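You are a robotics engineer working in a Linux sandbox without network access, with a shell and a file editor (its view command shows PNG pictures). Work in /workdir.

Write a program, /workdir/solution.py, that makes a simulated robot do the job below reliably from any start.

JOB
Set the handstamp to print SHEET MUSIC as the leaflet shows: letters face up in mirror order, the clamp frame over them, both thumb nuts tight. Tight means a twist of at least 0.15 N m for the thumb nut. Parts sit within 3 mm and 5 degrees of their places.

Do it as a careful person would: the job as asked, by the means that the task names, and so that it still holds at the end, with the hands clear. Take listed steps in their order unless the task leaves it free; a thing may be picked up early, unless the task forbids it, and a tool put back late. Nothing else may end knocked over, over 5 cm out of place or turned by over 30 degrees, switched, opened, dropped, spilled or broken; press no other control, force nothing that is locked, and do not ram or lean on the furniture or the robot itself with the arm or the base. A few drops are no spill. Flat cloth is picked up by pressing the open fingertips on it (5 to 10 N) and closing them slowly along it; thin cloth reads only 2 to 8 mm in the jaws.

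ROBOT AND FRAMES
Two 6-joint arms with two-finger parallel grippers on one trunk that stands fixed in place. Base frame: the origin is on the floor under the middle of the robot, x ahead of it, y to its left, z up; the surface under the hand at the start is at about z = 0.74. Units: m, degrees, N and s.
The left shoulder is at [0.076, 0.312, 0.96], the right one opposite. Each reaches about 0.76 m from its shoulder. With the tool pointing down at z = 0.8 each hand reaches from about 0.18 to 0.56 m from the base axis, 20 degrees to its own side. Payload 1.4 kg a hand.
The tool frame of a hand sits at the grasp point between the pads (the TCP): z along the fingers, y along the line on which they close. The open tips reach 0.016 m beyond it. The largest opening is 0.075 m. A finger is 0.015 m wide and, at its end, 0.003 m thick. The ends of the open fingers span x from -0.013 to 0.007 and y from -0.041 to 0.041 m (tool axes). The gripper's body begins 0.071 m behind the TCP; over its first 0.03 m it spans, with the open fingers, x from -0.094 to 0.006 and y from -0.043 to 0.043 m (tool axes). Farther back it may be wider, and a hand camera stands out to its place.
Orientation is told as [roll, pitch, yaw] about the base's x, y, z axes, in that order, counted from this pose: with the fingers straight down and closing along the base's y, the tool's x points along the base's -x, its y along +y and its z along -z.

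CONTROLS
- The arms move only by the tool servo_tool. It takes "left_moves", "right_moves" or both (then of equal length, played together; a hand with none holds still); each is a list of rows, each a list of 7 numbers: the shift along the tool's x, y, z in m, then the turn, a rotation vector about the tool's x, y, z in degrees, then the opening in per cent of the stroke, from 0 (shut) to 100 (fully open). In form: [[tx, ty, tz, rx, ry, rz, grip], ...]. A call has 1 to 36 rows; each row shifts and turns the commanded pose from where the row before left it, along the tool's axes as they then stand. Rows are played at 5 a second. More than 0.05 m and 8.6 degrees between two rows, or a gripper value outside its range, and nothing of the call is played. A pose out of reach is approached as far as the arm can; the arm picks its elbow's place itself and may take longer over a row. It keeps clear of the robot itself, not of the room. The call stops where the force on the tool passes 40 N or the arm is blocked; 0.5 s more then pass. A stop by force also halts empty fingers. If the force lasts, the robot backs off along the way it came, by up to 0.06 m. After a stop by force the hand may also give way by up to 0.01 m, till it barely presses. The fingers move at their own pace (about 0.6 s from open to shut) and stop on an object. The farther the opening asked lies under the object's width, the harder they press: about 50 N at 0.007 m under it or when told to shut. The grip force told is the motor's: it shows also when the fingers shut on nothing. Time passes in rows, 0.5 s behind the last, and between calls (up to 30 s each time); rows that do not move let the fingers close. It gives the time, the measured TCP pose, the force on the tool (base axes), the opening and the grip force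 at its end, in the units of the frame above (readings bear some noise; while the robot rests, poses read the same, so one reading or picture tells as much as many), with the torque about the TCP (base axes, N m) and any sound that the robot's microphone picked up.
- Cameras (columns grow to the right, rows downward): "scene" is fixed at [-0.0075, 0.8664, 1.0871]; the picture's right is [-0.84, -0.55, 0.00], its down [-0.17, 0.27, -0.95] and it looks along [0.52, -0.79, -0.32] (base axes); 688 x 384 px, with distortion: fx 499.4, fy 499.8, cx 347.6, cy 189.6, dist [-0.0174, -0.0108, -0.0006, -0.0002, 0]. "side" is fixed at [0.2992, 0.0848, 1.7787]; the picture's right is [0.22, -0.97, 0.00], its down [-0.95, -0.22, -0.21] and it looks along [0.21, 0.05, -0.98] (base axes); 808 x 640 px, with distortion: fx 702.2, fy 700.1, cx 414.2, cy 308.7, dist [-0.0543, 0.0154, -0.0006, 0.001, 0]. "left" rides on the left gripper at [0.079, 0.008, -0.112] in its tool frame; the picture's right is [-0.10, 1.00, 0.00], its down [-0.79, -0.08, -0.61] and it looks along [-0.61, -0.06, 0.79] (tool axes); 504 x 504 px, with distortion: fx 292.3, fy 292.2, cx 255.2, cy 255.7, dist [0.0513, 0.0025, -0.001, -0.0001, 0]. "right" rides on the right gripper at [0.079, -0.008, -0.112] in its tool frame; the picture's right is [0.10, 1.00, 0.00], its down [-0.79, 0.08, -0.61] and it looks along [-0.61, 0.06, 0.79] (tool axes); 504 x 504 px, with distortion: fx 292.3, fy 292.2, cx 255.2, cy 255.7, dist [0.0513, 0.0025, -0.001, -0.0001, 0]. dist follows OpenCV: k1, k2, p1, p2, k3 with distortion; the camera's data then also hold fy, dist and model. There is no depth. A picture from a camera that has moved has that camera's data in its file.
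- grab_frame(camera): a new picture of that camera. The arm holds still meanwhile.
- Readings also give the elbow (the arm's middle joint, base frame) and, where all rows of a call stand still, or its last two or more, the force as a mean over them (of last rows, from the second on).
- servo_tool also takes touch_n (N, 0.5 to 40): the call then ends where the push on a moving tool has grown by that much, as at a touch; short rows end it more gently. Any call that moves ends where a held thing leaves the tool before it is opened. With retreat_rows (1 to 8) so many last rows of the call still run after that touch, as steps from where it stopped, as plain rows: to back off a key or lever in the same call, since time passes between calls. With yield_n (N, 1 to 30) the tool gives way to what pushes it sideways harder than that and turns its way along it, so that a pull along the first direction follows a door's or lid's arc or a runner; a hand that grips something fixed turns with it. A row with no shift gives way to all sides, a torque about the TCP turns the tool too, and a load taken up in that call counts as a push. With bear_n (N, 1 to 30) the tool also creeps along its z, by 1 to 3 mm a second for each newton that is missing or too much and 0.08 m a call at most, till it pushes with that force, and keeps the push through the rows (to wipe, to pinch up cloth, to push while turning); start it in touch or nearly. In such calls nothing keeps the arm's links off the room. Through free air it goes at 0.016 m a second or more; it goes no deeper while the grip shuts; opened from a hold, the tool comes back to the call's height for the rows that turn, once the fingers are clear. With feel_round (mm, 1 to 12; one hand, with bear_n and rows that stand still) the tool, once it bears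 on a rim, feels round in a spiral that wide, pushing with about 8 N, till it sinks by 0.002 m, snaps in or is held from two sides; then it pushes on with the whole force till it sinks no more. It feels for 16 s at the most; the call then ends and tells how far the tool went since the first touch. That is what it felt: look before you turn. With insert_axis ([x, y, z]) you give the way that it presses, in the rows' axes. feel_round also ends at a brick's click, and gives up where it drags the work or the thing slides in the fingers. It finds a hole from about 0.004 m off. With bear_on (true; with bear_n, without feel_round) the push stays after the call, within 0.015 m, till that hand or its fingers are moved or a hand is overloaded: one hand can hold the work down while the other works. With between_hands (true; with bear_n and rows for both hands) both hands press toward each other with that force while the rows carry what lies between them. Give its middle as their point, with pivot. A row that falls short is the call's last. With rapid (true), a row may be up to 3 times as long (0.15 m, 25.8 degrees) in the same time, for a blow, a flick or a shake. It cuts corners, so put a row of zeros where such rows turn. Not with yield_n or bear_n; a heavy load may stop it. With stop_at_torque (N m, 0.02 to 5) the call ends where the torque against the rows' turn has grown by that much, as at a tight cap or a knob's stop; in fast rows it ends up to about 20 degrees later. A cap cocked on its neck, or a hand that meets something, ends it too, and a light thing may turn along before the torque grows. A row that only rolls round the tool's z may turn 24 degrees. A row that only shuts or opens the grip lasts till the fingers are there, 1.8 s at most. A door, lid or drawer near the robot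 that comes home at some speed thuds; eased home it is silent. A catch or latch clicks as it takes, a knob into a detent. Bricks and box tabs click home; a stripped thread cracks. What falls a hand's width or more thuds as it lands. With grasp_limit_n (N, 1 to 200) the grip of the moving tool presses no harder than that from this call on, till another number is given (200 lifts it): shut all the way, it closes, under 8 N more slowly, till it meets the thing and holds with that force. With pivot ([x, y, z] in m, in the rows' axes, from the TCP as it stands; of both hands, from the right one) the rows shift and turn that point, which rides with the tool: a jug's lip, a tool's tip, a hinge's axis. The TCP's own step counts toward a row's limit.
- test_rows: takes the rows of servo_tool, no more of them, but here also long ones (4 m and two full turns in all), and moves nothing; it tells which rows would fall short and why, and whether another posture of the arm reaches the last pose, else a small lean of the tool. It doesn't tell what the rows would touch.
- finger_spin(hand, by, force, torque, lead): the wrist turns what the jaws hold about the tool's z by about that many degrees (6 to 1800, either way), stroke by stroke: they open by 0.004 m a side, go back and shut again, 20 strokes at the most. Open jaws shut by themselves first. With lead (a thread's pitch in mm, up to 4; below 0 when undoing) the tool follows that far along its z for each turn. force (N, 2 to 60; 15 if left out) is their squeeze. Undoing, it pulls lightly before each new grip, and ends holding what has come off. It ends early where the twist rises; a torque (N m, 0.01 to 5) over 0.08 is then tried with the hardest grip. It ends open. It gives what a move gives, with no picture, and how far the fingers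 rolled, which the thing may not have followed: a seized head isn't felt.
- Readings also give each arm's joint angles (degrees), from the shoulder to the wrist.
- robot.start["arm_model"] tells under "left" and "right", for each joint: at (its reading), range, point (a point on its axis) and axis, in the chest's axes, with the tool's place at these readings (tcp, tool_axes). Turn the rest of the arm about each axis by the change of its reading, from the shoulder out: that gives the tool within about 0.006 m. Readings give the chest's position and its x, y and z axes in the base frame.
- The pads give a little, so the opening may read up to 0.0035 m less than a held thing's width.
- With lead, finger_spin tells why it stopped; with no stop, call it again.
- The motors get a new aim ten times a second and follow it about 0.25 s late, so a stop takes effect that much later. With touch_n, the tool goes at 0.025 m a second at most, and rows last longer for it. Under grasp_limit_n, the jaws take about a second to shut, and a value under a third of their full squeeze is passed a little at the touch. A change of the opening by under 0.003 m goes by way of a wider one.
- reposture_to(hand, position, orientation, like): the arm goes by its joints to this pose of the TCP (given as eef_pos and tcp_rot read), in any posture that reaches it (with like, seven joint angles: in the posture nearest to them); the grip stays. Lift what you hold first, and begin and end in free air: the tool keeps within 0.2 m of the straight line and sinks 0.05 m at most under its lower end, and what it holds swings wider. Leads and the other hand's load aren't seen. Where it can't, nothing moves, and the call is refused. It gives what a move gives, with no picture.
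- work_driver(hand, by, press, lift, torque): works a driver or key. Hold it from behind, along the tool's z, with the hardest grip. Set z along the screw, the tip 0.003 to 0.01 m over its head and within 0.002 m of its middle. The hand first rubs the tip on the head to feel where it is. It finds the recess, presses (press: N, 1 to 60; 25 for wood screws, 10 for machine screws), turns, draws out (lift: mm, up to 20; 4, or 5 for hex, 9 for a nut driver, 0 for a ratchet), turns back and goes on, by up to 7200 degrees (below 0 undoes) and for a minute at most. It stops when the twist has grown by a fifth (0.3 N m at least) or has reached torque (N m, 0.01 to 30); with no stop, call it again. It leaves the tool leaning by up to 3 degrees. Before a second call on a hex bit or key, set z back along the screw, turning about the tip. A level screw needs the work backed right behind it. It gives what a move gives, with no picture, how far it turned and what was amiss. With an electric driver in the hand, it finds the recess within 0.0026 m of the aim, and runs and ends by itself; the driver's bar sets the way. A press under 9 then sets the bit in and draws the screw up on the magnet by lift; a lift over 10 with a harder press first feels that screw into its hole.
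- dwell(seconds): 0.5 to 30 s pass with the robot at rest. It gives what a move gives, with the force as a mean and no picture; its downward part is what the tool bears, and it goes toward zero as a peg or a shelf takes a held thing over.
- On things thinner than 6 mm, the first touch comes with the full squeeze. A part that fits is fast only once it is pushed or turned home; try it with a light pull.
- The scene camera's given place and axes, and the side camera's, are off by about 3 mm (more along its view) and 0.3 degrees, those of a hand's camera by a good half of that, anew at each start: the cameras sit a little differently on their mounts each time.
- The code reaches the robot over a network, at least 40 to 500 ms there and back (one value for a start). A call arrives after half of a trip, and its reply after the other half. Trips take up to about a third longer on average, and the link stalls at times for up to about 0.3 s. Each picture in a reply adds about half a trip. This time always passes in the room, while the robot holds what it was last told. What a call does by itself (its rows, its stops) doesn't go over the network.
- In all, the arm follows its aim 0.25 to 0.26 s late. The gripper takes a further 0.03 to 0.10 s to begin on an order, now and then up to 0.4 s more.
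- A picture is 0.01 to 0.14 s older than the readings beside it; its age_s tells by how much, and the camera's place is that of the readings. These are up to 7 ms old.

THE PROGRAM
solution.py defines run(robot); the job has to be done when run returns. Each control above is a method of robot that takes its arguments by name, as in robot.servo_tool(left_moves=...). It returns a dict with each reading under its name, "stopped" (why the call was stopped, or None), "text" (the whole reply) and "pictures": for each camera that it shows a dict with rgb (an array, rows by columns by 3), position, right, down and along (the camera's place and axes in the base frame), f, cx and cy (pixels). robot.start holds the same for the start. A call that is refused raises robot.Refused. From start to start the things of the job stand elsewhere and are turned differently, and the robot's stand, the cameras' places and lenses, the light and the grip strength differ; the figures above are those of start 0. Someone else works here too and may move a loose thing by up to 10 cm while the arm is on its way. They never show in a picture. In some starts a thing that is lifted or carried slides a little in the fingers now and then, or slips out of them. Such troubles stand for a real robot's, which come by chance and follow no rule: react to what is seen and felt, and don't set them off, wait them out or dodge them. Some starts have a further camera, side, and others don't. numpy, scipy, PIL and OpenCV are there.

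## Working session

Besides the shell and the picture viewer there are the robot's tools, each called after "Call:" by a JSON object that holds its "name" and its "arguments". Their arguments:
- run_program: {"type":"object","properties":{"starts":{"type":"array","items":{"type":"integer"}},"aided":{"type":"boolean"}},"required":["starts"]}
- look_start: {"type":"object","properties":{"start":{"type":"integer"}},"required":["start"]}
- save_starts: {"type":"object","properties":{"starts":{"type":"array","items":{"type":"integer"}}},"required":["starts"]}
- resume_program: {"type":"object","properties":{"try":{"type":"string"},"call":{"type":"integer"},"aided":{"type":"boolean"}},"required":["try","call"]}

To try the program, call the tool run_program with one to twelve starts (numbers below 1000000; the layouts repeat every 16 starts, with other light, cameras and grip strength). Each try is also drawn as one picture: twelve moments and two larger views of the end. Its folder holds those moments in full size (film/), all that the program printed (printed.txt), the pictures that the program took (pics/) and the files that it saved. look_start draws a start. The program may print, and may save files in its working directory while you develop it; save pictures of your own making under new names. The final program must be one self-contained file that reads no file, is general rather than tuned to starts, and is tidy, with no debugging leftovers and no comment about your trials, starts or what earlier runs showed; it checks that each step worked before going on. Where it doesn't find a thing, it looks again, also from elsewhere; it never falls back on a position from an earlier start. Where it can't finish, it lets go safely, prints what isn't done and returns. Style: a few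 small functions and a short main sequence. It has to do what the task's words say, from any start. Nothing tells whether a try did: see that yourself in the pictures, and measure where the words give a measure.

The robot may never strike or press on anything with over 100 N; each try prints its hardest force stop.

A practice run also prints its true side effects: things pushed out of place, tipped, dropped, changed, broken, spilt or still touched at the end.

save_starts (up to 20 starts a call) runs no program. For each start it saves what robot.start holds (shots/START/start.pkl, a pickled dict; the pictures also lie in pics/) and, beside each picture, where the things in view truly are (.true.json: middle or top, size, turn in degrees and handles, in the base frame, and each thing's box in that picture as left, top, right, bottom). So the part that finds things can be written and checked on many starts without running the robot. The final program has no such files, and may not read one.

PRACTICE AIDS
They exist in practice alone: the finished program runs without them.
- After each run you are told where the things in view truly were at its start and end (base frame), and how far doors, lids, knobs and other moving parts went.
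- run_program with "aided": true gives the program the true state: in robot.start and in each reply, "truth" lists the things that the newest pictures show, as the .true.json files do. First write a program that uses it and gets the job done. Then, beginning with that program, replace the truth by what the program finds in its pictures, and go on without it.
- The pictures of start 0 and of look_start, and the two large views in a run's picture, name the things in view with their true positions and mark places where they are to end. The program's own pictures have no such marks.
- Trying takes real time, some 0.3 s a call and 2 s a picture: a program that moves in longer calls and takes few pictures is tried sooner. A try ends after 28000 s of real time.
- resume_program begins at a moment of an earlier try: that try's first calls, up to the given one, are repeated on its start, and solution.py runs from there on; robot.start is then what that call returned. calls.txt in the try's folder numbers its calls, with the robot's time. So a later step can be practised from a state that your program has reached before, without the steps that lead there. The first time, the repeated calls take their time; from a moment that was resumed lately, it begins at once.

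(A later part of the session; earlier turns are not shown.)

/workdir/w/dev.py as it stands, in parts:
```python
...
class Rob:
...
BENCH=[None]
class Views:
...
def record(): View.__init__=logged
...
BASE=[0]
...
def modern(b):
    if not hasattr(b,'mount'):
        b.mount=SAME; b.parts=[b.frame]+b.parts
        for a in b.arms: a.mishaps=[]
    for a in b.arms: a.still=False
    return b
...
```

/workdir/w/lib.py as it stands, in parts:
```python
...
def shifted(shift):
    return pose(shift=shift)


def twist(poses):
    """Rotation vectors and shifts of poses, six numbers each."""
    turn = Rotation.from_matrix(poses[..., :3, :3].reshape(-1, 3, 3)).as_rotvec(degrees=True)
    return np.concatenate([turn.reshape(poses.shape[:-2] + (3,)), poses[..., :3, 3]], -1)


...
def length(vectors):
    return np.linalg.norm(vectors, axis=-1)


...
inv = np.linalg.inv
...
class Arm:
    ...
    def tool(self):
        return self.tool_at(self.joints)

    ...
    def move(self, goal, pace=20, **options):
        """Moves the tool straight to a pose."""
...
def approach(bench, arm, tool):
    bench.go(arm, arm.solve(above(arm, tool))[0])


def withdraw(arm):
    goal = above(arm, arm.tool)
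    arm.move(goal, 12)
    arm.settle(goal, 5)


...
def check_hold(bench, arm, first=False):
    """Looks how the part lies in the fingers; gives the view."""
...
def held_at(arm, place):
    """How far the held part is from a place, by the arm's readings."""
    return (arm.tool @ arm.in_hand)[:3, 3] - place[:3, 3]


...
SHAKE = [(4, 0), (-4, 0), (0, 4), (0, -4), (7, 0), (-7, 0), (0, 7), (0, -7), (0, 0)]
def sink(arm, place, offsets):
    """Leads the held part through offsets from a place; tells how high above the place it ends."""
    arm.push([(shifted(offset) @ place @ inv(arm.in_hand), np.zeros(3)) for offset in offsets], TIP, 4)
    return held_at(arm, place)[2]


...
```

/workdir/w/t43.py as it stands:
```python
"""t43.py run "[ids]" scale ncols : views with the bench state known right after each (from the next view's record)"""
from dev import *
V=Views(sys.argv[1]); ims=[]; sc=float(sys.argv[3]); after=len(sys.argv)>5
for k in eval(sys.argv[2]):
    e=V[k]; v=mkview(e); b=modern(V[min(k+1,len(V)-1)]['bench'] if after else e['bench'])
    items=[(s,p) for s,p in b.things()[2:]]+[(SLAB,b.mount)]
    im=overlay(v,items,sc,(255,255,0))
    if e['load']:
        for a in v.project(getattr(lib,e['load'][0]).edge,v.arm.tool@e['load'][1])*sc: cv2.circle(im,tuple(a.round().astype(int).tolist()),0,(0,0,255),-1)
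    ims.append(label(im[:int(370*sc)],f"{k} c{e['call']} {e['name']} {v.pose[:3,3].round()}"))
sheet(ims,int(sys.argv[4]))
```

Call:
{"name": "resume_program", "arguments": {"try": "033_start3", "call": 281}}

```text
start 3: the program ran to its end; ended at 1235 s after 261 calls; force stops 0; side effects: none; picture: runs/038_start3/film.png
truly, at the start (base frame, m): letter s block middle [0.535, -0.057, 0.765], turned -102.0 degrees; letter h block middle [0.452, 0.444, 0.765], turned 63.0 degrees; letter e block middle [0.628, -0.095, 0.765], turned 25.0 degrees; letter e block middle [0.28, 0.245, 0.758], turned 156.0 degrees; letter t block middle [0.432, 0.382, 0.765], turned 172.0 degrees; letter m block middle [0.409, 0.182, 0.765], turned 59.0 degrees; letter u block middle [0.521, -0.259, 0.765], turned -176.0 degrees; letter s block middle [0.574, -0.231, 0.765], turned -141.0 degrees; letter i block middle [0.343, 0.361, 0.758], turned 161.0 degrees; letter c block middle [0.385, 0.064, 0.758], turned -177.0 degrees; clamp frame middle [0.587, 0.1, 0.764], turned -90.0 degrees; thumb nut middle [0.562, 0.241, 0.754], turned 115.0 degrees; thumb nut middle [0.235, -0.203, 0.747], turned -84.0 degrees; stamp mount middle [0.485, 0.1, 0.768], turned -90.0 degrees; stamp project board middle [0.515, 0.1, 0.743], turned -90.0 degrees; frame rest middle [0.587, 0.1, 0.754], turned -90.0 degrees
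truly, at the end (base frame, m): letter s block middle [0.464, 0.098, 0.779], turned -90.0 degrees; letter h block middle [0.504, 0.077, 0.779], turned 90.0 degrees; letter e block middle [0.503, 0.119, 0.779], turned -90.0 degrees; letter e block middle [0.503, 0.098, 0.779], turned -90.0 degrees; letter t block middle [0.503, 0.141, 0.779], turned -90.0 degrees; letter m block middle [0.464, 0.055, 0.779], turned -90.0 degrees; letter u block middle [0.464, 0.077, 0.779], turned -90.0 degrees; letter s block middle [0.504, 0.055, 0.779], turned -90.0 degrees; letter i block middle [0.464, 0.119, 0.779], turned -90.0 degrees; letter c block middle [0.464, 0.141, 0.779], turned -90.0 degrees; clamp frame middle [0.484, 0.098, 0.774], turned -90.0 degrees; thumb nut middle [0.483, 0.19, 0.784], turned 75.0 degrees; thumb nut middle [0.235, -0.203, 0.747], turned -84.0 degrees; closet door middle [0.227, -0.716, 1.056], slid to 0.88 (shut 0.0, open 0.88); pink t-shirt middle [0.539, -0.475, 0.775], its own corners (two of the hem, then the upper outer ends) [[0.458, -0.471, 0.742], [0.534, -0.452, 0.741], [0.555, -0.574, 0.741], [0.478, -0.402, 0.743]], the middle of its top edge [0.63, -0.528, 0.742], 17% lying open
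truly, parts that move: closet door slides from 0 (shut) to 880 (open) mm: 880 at the start, 880 to 880 on the way, 880 at the end
```

```bash
cd /workdir; cut -c1-170 runs/038_start3/log.txt | head -60
```

```text
== step8 call 281 t 593.1 cpu 1
setting the letter I | f[102   0] n[-251 -305] C[-101  -37] n[ 78 141] b[-142  262]
c284 v1 5s take left BLOCK I [-143.  261.   11.] up1.00 sl5b sk-0 
c293 v3 19s   held [   2.6    0.8   70.9 -138.5  260.9   78.7] mount [ 0.  -0.9  0.9  0.5] - op 17.0
c293 v3 19s seat_block [-20.  22.  32.] sl3b sk-1 
c296 v4 28s   held [-12.7 -13.3 179.  -24.2  23.7  87.8] mount [ 0.1 -0.7 -1.9 -0.1] R op 17.0
c299 v4 43s   dip [-0.2  2.3 -1.2]
c305 v5 52s   unread I
== step9 call 308 t 653.5 cpu 7
setting the letter C | f[102   0] n[-251 -305] C[-101  -37] n[ 78 141]
c308 v6 62s take left BLOCK C [-101.  -37.   11.] up1.00 sl5b sk-0 
c317 v8 80s   held [ -0.6   1.4 -86.6 -99.5 -34.5  78.6] mount [-0.  -1.4 -0.5  0.4] R op 17.0
c317 v8 80s seat_block [-20.  43.  32.] sl4b sk-0 
c320 v9 89s   held [  6.1  -8.7  -0.5 -25.   45.5  82.7] mount [0.3 0.1 0.1 0.1] R op 17.0
c323 v9 103s   dip [-0.6  1.3 -2.8]
c330 v10 114s   unread C
== step10 call 333 t 709.9 cpu 17
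proofreading | f[102   0] n[-251 -305] n[ 78 141]
== step11 call 336 t 715.5 cpu 19
putting the frame on | f[102   0] n[-251 -305] n[ 78 141]
c339 v13 136s take left FRAME None [103.   1.  18.] up1.00 sl8b sk-8 
c355 v15 160s   held [ 0.7 -0.6  1.3 92.9  3.  76.5] mount [ 0.  -0.5 -2.7  0. ] - op 27.6
c355 v15 160s seat_frame sl8b sk-7 
c360 v16 169s   held [-0.  -0.3 -0.1  1.3  0.3 63.3] mount [ 0. -0. -1.  0.] - op 27.5
c369 v17 199s   held [-0.5  0.4 -0.2  0.3  0.8 62.6] mount [ 0.  -0.3 -2.   0. ] - op 27.5
c378 v18 232s   held [-0.1 -0.1 -0.2  0.2 -0.3 63.7] mount [ 0.  -0.3 -2.2  0. ] - op 27.5
c387 v19 263s   held [ 0.1  0.1 -0.  -1.1  0.3 62.3] mount [ 0.   0.7 -1.5  0. ] - op 27.5
c393 v20 288s   held [ 0.2 -0.3 -0.2  0.7  0.3 34.6] mount [ 0.  -0.  -2.2  0. ] - op 27.5
== step12 call 399 t 841.5 cpu 26
fastening the left nut | n[-251 -305] n[ 78 141]
c399 v20 295s take left NUT None [ 78. 141.  10.] up1.00 sl0b sk-0 
c402 v21 303s   weak mount 0.44 [ 0.1  0.1 -0.   0.2 -3.2 -0.7]
c408 v22 316s   weak mount 0.46 [ 0.   0.  -0.1 -0.1 -3.9  0.6]
c408 v22 316s   held [  0.7   0.7   0.1  76.7 143.7  68.8] mount [-0.1 -0.1 -3.8  0.5] - op 24.1
c408 v22 317s start_nut sl0c sk0 
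c414 v23 330s   weak mount 0.44 [-0.4  0.3 -0.3 -0.3 -2.4  0.7]
c414 v23 330s   held [ 0.4 -0.   0.4 -0.4 92.6 71.1] mount [-0.3 -0.3 -2.3  0.7] R op 24.1
c418 v24 344s   held [ 1.1 -0.2 -0.2 -0.5 91.9 44.9] mount [-0.4 -0.9 -3.   0.2] R op 24.1
c424 v25 359s   weak mount 0.48 [ 0.1 -0.5  0.4  1.  -0.8  0. ]
c428 v26 367s   weak mount 0.47 [ 0.2 -0.2  0.3  0.7 -1.4 -0. ]
c431 v26 387s turn 8 0.05 op 24.2 [-1.2 88.6 50.2]
c435 v27 398s   weak mount 0.46 [ 0.1 -0.3  0.3  0.9 -1.2  0.1]
c438 v27 414s turn 8 0.04 op 24.8 [-1.1 89.3 51.6]
c442 v28 425s   weak mount 0.46 [ 0.  -0.3  0.4  0.9 -1.4  0.2]
c445 v28 442s turn 8 0.06 op 24.3 [-1.1 88.9 51.8]
c449 v29 453s   weak mount 0.46 [ 0.1 -0.3  0.3  0.8 -1.  -0.1]
c452 v29 467s turn 8 0.04 op 24.5 [-1.1 89.3 52. ]
c456 v30 477s   weak mount 0.46 [ 0.  -0.4  0.3  0.9 -1.2 -0. ]
c459 v30 493s turn 8 0.05 op 24.8 [-1.9 88.  52. ]
c463 v31 503s   weak mount 0.46 [ 0.4 -0.   0.4  0.4 -0.5  0.4]
c466 v31 520s turn 8 0.05 op 23.8 [-0.7 90.1 53.3]
c470 v32 529s   weak mount 0.46 [ 0.3 -0.2  0.3  0.8 -1.1  0.5]
c473 v32 545s turn 8 0.07 op 25.0 [-1.2 88.8 51.6]
c477 v33 555s   weak mount 0.46 [ 0.1 -0.2  0.3  0.7 -1.   0.3]
c480 v33 574s turn 8 0.02 op 24.1 [-1.4 88.4 50.6]
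c484 v34 586s   weak mount 0.45 [ 0.1 -0.3  0.3  0.4 -0.9  0.1]
c487 v34 612s turn 8 0.03 op 24.7 [-1.3 88.9 50.7]
c491 v35 623s   weak mount 0.46 [ 0.1 -0.2  0.4  0.7 -0.9  0.2]
c494 v35 655s turn 8 0.06 op 24.6 [-1.7 88.4 51.5]
c498 v36 667s   weak mount 0.45 [ 0.1 -0.2  0.3  0.6 -1.   0.1]
```

```bash
cd /workdir/w; OMP_NUM_THREADS=1 python3 t43.py 038_start3 "[15,16,17,25]" 1.9 2; sed -n 339,370p ../runs/038_start3/calls.txt | awk '{printf "%s:%s:%s ",$1,$2,substr($4,1,1)}'; grep -h "held" ../runs/033_start{3,5,6}/log.txt | grep "op 27" | cut -c1-100
```

```text
339:724.9:g 340:729.8:s 341:731.1:d 342:731.4:g 343:734.8:s 344:736.1:d 345:737.9:s 346:739.1:d 347:740.7:s 348:741.9:d 349:743.2:d 350:744.3:s 351:746.7:s 352:748.0:d 353:749.5:s 354:750.8:d 355:751.0:g 356:754.0:s 357:755.2:d 358:757.0:s 359:758.2:d 360:758.4:g 361:766.9:s 362:768.2:s 363:770.2:s 364:772.2:s 365:773.7:s 366:775.0:d 367:776.7:s 368:778.0:d 369:778.2:g 370:786.7:s c345 v98 963s   held [  0.2   0.4   0.3 103.3   2.7  74.7] mount [ 0.  -0.2 -2.   0. ] op 27.3
c348 v99 969s   held [ 0.1 -0.3 -0.1 -0.1  1.7 60.3] mount [ 0.  -1.  -2.5  0. ] op 27.3
c353 v100 991s   held [ 0.8 -1.  -0.1 -0.8 -0.5 29.7] mount [ 0.  -1.  -1.5  0. ] op 27.3
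c589 v163 1736s   held [-0.6  0.4 -0.5 92.3 -1.5 74. ] mount [0.  1.2 1.  0. ] op 27.5
c592 v164 1741s   held [ 0.2 -0.7  0.2 -1.6  0.5 61.5] mount [ 0.   0.8 -1.2  0. ] op 27.5
c596 v165 1761s   held [-0.1 -0.2  0.3  0.4 -0.1 34. ] mount [0.  1.  0.8 0. ] op 27.5
c504 v128 1323s   held [ 0.3 -6.4 -0.7 87.2  3.  74. ] mount [ 0. -1. -3.  0.] op 27.4
c507 v129 1328s   held [-0.5  5.6 -0.2  1.   5.4 62.4] mount [ 0.  -0.5 -0.8  0. ] op 27.4
c511 v130 1344s   held [ 0.9 -0.5  0.4  0.4 -1.  29.5] mount [ 0.  -1.8 -1.5  0. ] op 27.5
```

View /workdir/w/a.png

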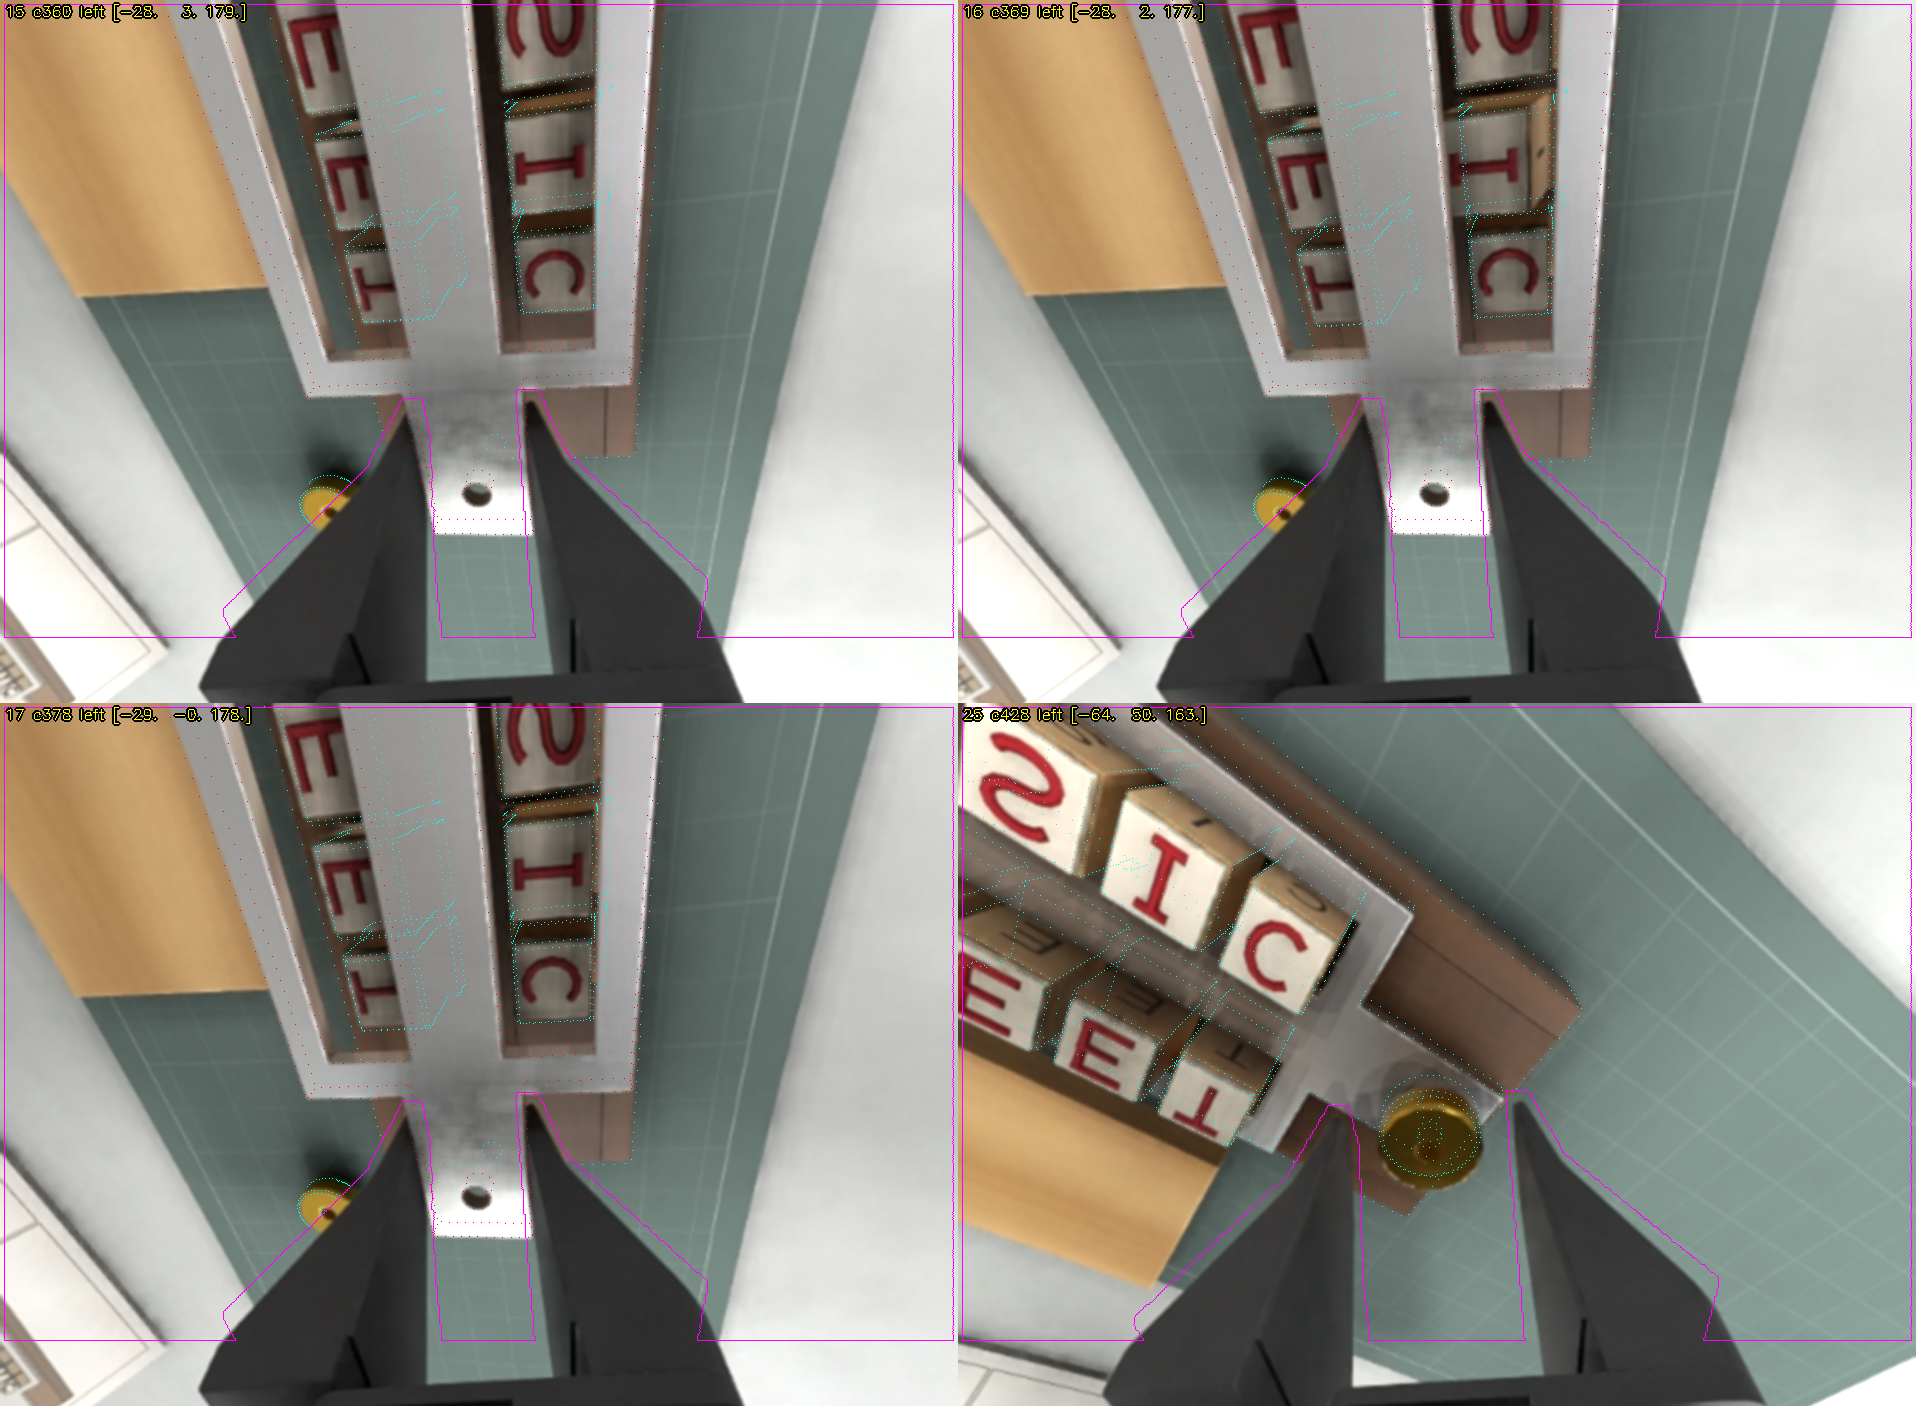

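```bash
cd /workdir; cat > solution.py <<'E'
import os; os.environ['OMP_NUM_THREADS']='1'; os.environ['OPENBLAS_NUM_THREADS']='1'
import sys; sys.path.insert(0,'/workdir/w')
from dev import *
def run(robot):
    robot=Rob(robot); record()
    b=from_view(robot,'038_start3',15); arm=b.arms[0]; place=shifted(27*Z)
    for k in range(3):
        if k: approach(b, arm, b.mount @ place @ inv(arm.in_hand)); arm.move(shifted(34 * Z) @ b.mount @ place @ inv(arm.in_hand), 10)
        goal=check_hold(b,arm).mount@place
        print('look',held_at(arm,goal).round(1),true(robot,arm,'clamp'))
        for offs in ([(0,0,29)],[(0,0,22)],[(0,0,13)],[(x,y,12) for x,y in SHAKE[:4]],[(x,y,12) for x,y in SHAKE[4:]],[(0,0,8)]):
            sink(arm,goal,offs); print(offs[-1],twist(inv(goal)@arm.tool@arm.in_hand).round(1),true(robot,arm,'clamp'))
        withdraw(arm)
E
cat >> w/dev.py <<'E'
def from_view(robot,run,k):
    e=Views(run)[k]; b=modern(e['bench']); BASE[0]=e['call']; BENCH[0]=b
    for a in b.arms: a.robot=robot
    return b
def true(robot,arm,name,near=None):
    """true pose of a thing relative to the mount (aided runs)"""
    T=robot.grab_frame(camera=arm.name)['truth']; T=T['things'] if isinstance(T,dict) else T
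    M=[t for t in T if t['name']=='stamp mount']; TRUTH.append(M[0] if M else TRUTH[-1]); m=TRUTH[-1]
    C=[t for t in T if name in t['name']]
    if not C: return None
    o=np.array([*m['centre'][:2],.747]); rel=lambda t:1000*(np.array(t['centre'])-o)
    t=min(C,key=lambda t:length(rel(t)-(arm.tool[:3,3] if near is None else near)))
    return f"{rel(t).round(1)} yaw {t['yaw']-m['yaw']:.1f} tilt {t.get('tilt')} m{(1000*o[:2]).round(1)}"
E
```

```text
(no output)
```

Call:
{"name": "resume_program", "arguments": {"try": "038_start3", "call": 360, "aided": true}}

```text
start 3: the program ran to its end; ended at 839 s after 56 calls; force stops 0; side effects: stamp frame is still touched; picture: runs/039_start3/film.png
truly, at the start (base frame, m): letter s block middle [0.535, -0.057, 0.765], turned -102.0 degrees; letter h block middle [0.452, 0.444, 0.765], turned 63.0 degrees; letter e block middle [0.628, -0.095, 0.765], turned 25.0 degrees; letter e block middle [0.28, 0.245, 0.758], turned 156.0 degrees; letter t block middle [0.432, 0.382, 0.765], turned 172.0 degrees; letter m block middle [0.409, 0.182, 0.765], turned 59.0 degrees; letter u block middle [0.521, -0.259, 0.765], turned -176.0 degrees; letter s block middle [0.574, -0.231, 0.765], turned -141.0 degrees; letter i block middle [0.343, 0.361, 0.758], turned 161.0 degrees; letter c block middle [0.385, 0.064, 0.758], turned -177.0 degrees; clamp frame middle [0.587, 0.1, 0.764], turned -90.0 degrees; thumb nut middle [0.562, 0.241, 0.754], turned 115.0 degrees; thumb nut middle [0.235, -0.203, 0.747], turned -84.0 degrees; stamp mount middle [0.485, 0.1, 0.768], turned -90.0 degrees; stamp project board middle [0.515, 0.1, 0.743], turned -90.0 degrees; frame rest middle [0.587, 0.1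, 0.754], turned -90.0 degrees
truly, at the end (base frame, m): letter s block middle [0.464, 0.098, 0.779], turned -90.0 degrees; letter h block middle [0.504, 0.077, 0.779], turned 90.0 degrees; letter e block middle [0.504, 0.119, 0.779], turned -90.0 degrees; letter e block middle [0.504, 0.098, 0.779], turned -90.0 degrees; letter t block middle [0.504, 0.141, 0.779], turned -90.0 degrees; letter m block middle [0.464, 0.055, 0.779], turned -90.0 degrees; letter u block middle [0.464, 0.077, 0.779], turned -90.0 degrees; letter s block middle [0.504, 0.055, 0.779], turned -90.0 degrees; letter i block middle [0.464, 0.12, 0.779], turned -90.0 degrees; letter c block middle [0.464, 0.141, 0.779], turned -90.0 degrees; clamp frame middle [0.48, 0.098, 0.822], turned -90.0 degrees; thumb nut middle [0.562, 0.241, 0.754], turned 115.0 degrees; thumb nut middle [0.235, -0.203, 0.747], turned -84.0 degrees; stamp mount middle [0.484, 0.098, 0.768], turned -90.0 degrees; stamp project board middle [0.515, 0.1, 0.743], turned -90.0 degrees; frame rest middle [0.587, 0.1, 0.754], turned -90.0 degrees
truly, parts that move: closet door slides from 0 (shut) to 880 (open) mm: 880 at the start, 880 to 880 on the way, 880 at the end
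look [ 1.4  0.1 36.3] [ 2.  0. 63.] yaw 0.0 tilt 0 m[484.  98.]
(0, 0, 29) [-0.3 -0.5 -0.   2.  -1.3 30. ] [ 2.  0. 57.] yaw 0.0 tilt 1 m[484.  98.]
(0, 0, 22) [-0.2 -0.3 -0.   0.8 -1.2 22.9] [ 1.  0. 50.] yaw 0.0 tilt 0 m[484.  98.]
(0, 0, 13) [-0.3 -0.2 -0.1  0.5 -1.6 16.5] [ 1.  0. 44.] yaw 0.0 tilt 0 m[484.  98.]
(0, -4, 12) [-0.2  0.4 -0.1 -0.1 -3.5 12. ] [ 1. -1. 39.] yaw 0.0 tilt 0 m[484.  98.]
(0, 0, 12) [ 0.1  0.   0.2  0.9 -0.4 10.9] [ 1.  0. 37.] yaw 0.0 tilt 1 m[484.  98.]
(0, 0, 8) [ 0.  -0.1 -0.1  0.3 -0.8  8. ] [ 0. -1. 35.] yaw 0.0 tilt 0 m[484.  98.]
look [ 0.7 -0.6 35.5] [ 1.  0. 62.] yaw 0.0 tilt 1 m[484.  98.]
(0, 0, 29) [-0.  -0.3 -0.   1.5 -0.4 30.6] [ 2.  0. 58.] yaw 0.0 tilt 1 m[484.  98.]
(0, 0, 22) [-0.  -0.2 -0.   1.4 -0.2 23.9] [ 2.  0. 51.] yaw 0.0 tilt 1 m[484.  98.]
(0, 0, 13) [-0.  -0.1 -0.1  0.4 -0.8 16. ] [ 1.  0. 43.] yaw 0.0 tilt 1 m[484.  98.]
(0, -4, 12) [-0.1  0.  -0.2 -0.4 -3.4 13.5] [ 1. -1. 40.] yaw 0.0 tilt 0 m[484.  98.]
(0, 0, 12) [-0.2 -0.2 -0.2  0.6 -0.5 13.1] [ 1.  0. 39.] yaw 0.0 tilt 1 m[484.  98.]
(0, 0, 8) [-0.2 -0.2 -0.3 -0.3 -0.7  9.3] [ 0.  0. 36.] yaw 0.0 tilt 1 m[484.  98.]
look [ 0.8  0.3 36.5] [ 1.  0. 63.] yaw 0.0 tilt 1 m[484.  98.]
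(0, 0, 29) [-0.  -0.2  0.   0.9 -0.6 29.6] [ 1.  0. 57.] yaw 0.0 tilt 0 m[484.  98.]
(0, 0, 22) [-0.1 -0.1  0.   0.9 -0.6 22.5] [ 1.  0. 49.] yaw 0.0 tilt 0 m[484.  98.]
(0, 0, 13) [-0.2 -0.1 -0.1  0.9 -1.  17. ] [ 1. -1. 44.] yaw 0.0 tilt 0 m[484.  98.]
(0, -4, 12) [-0.   0.5  0.1 -0.1 -2.8 12.3] [ 1. -1. 39.] yaw 0.0 tilt 0 m[484.  98.]
(0, 0, 12) [ 0.1 -0.1  0.1  0.8  0.  10.6] [ 0.  0. 37.] yaw 0.0 tilt 1 m[484.  98.]
(0, 0, 8) [-0.1 -0.1  0.   0.5 -0.2  8.4] [ 0. -1. 35.] yaw 0.0 tilt 0 m[484.  98.]
```

```bash
cd /workdir; ls; wc -l w/src/*.py w/lib.py; nproc; free -g
```

```text
pics
runs
shots
solution.py
start0
stub.py
w
    23 w/src/00_head.py
    66 w/src/10_geometry.py
   107 w/src/20_shapes.py
   187 w/src/30_arm.py
   217 w/src/40_vision.py
   422 w/src/50_bench.py
   216 w/src/60_plan.py
   281 w/src/70_handling.py
   118 w/src/80_job.py
  1637 w/lib.py
  3274 total
2
               total        used        free      shared  buff/cache   available
Mem:               3           0           3           0           0           3
Swap:              0           0           0
```

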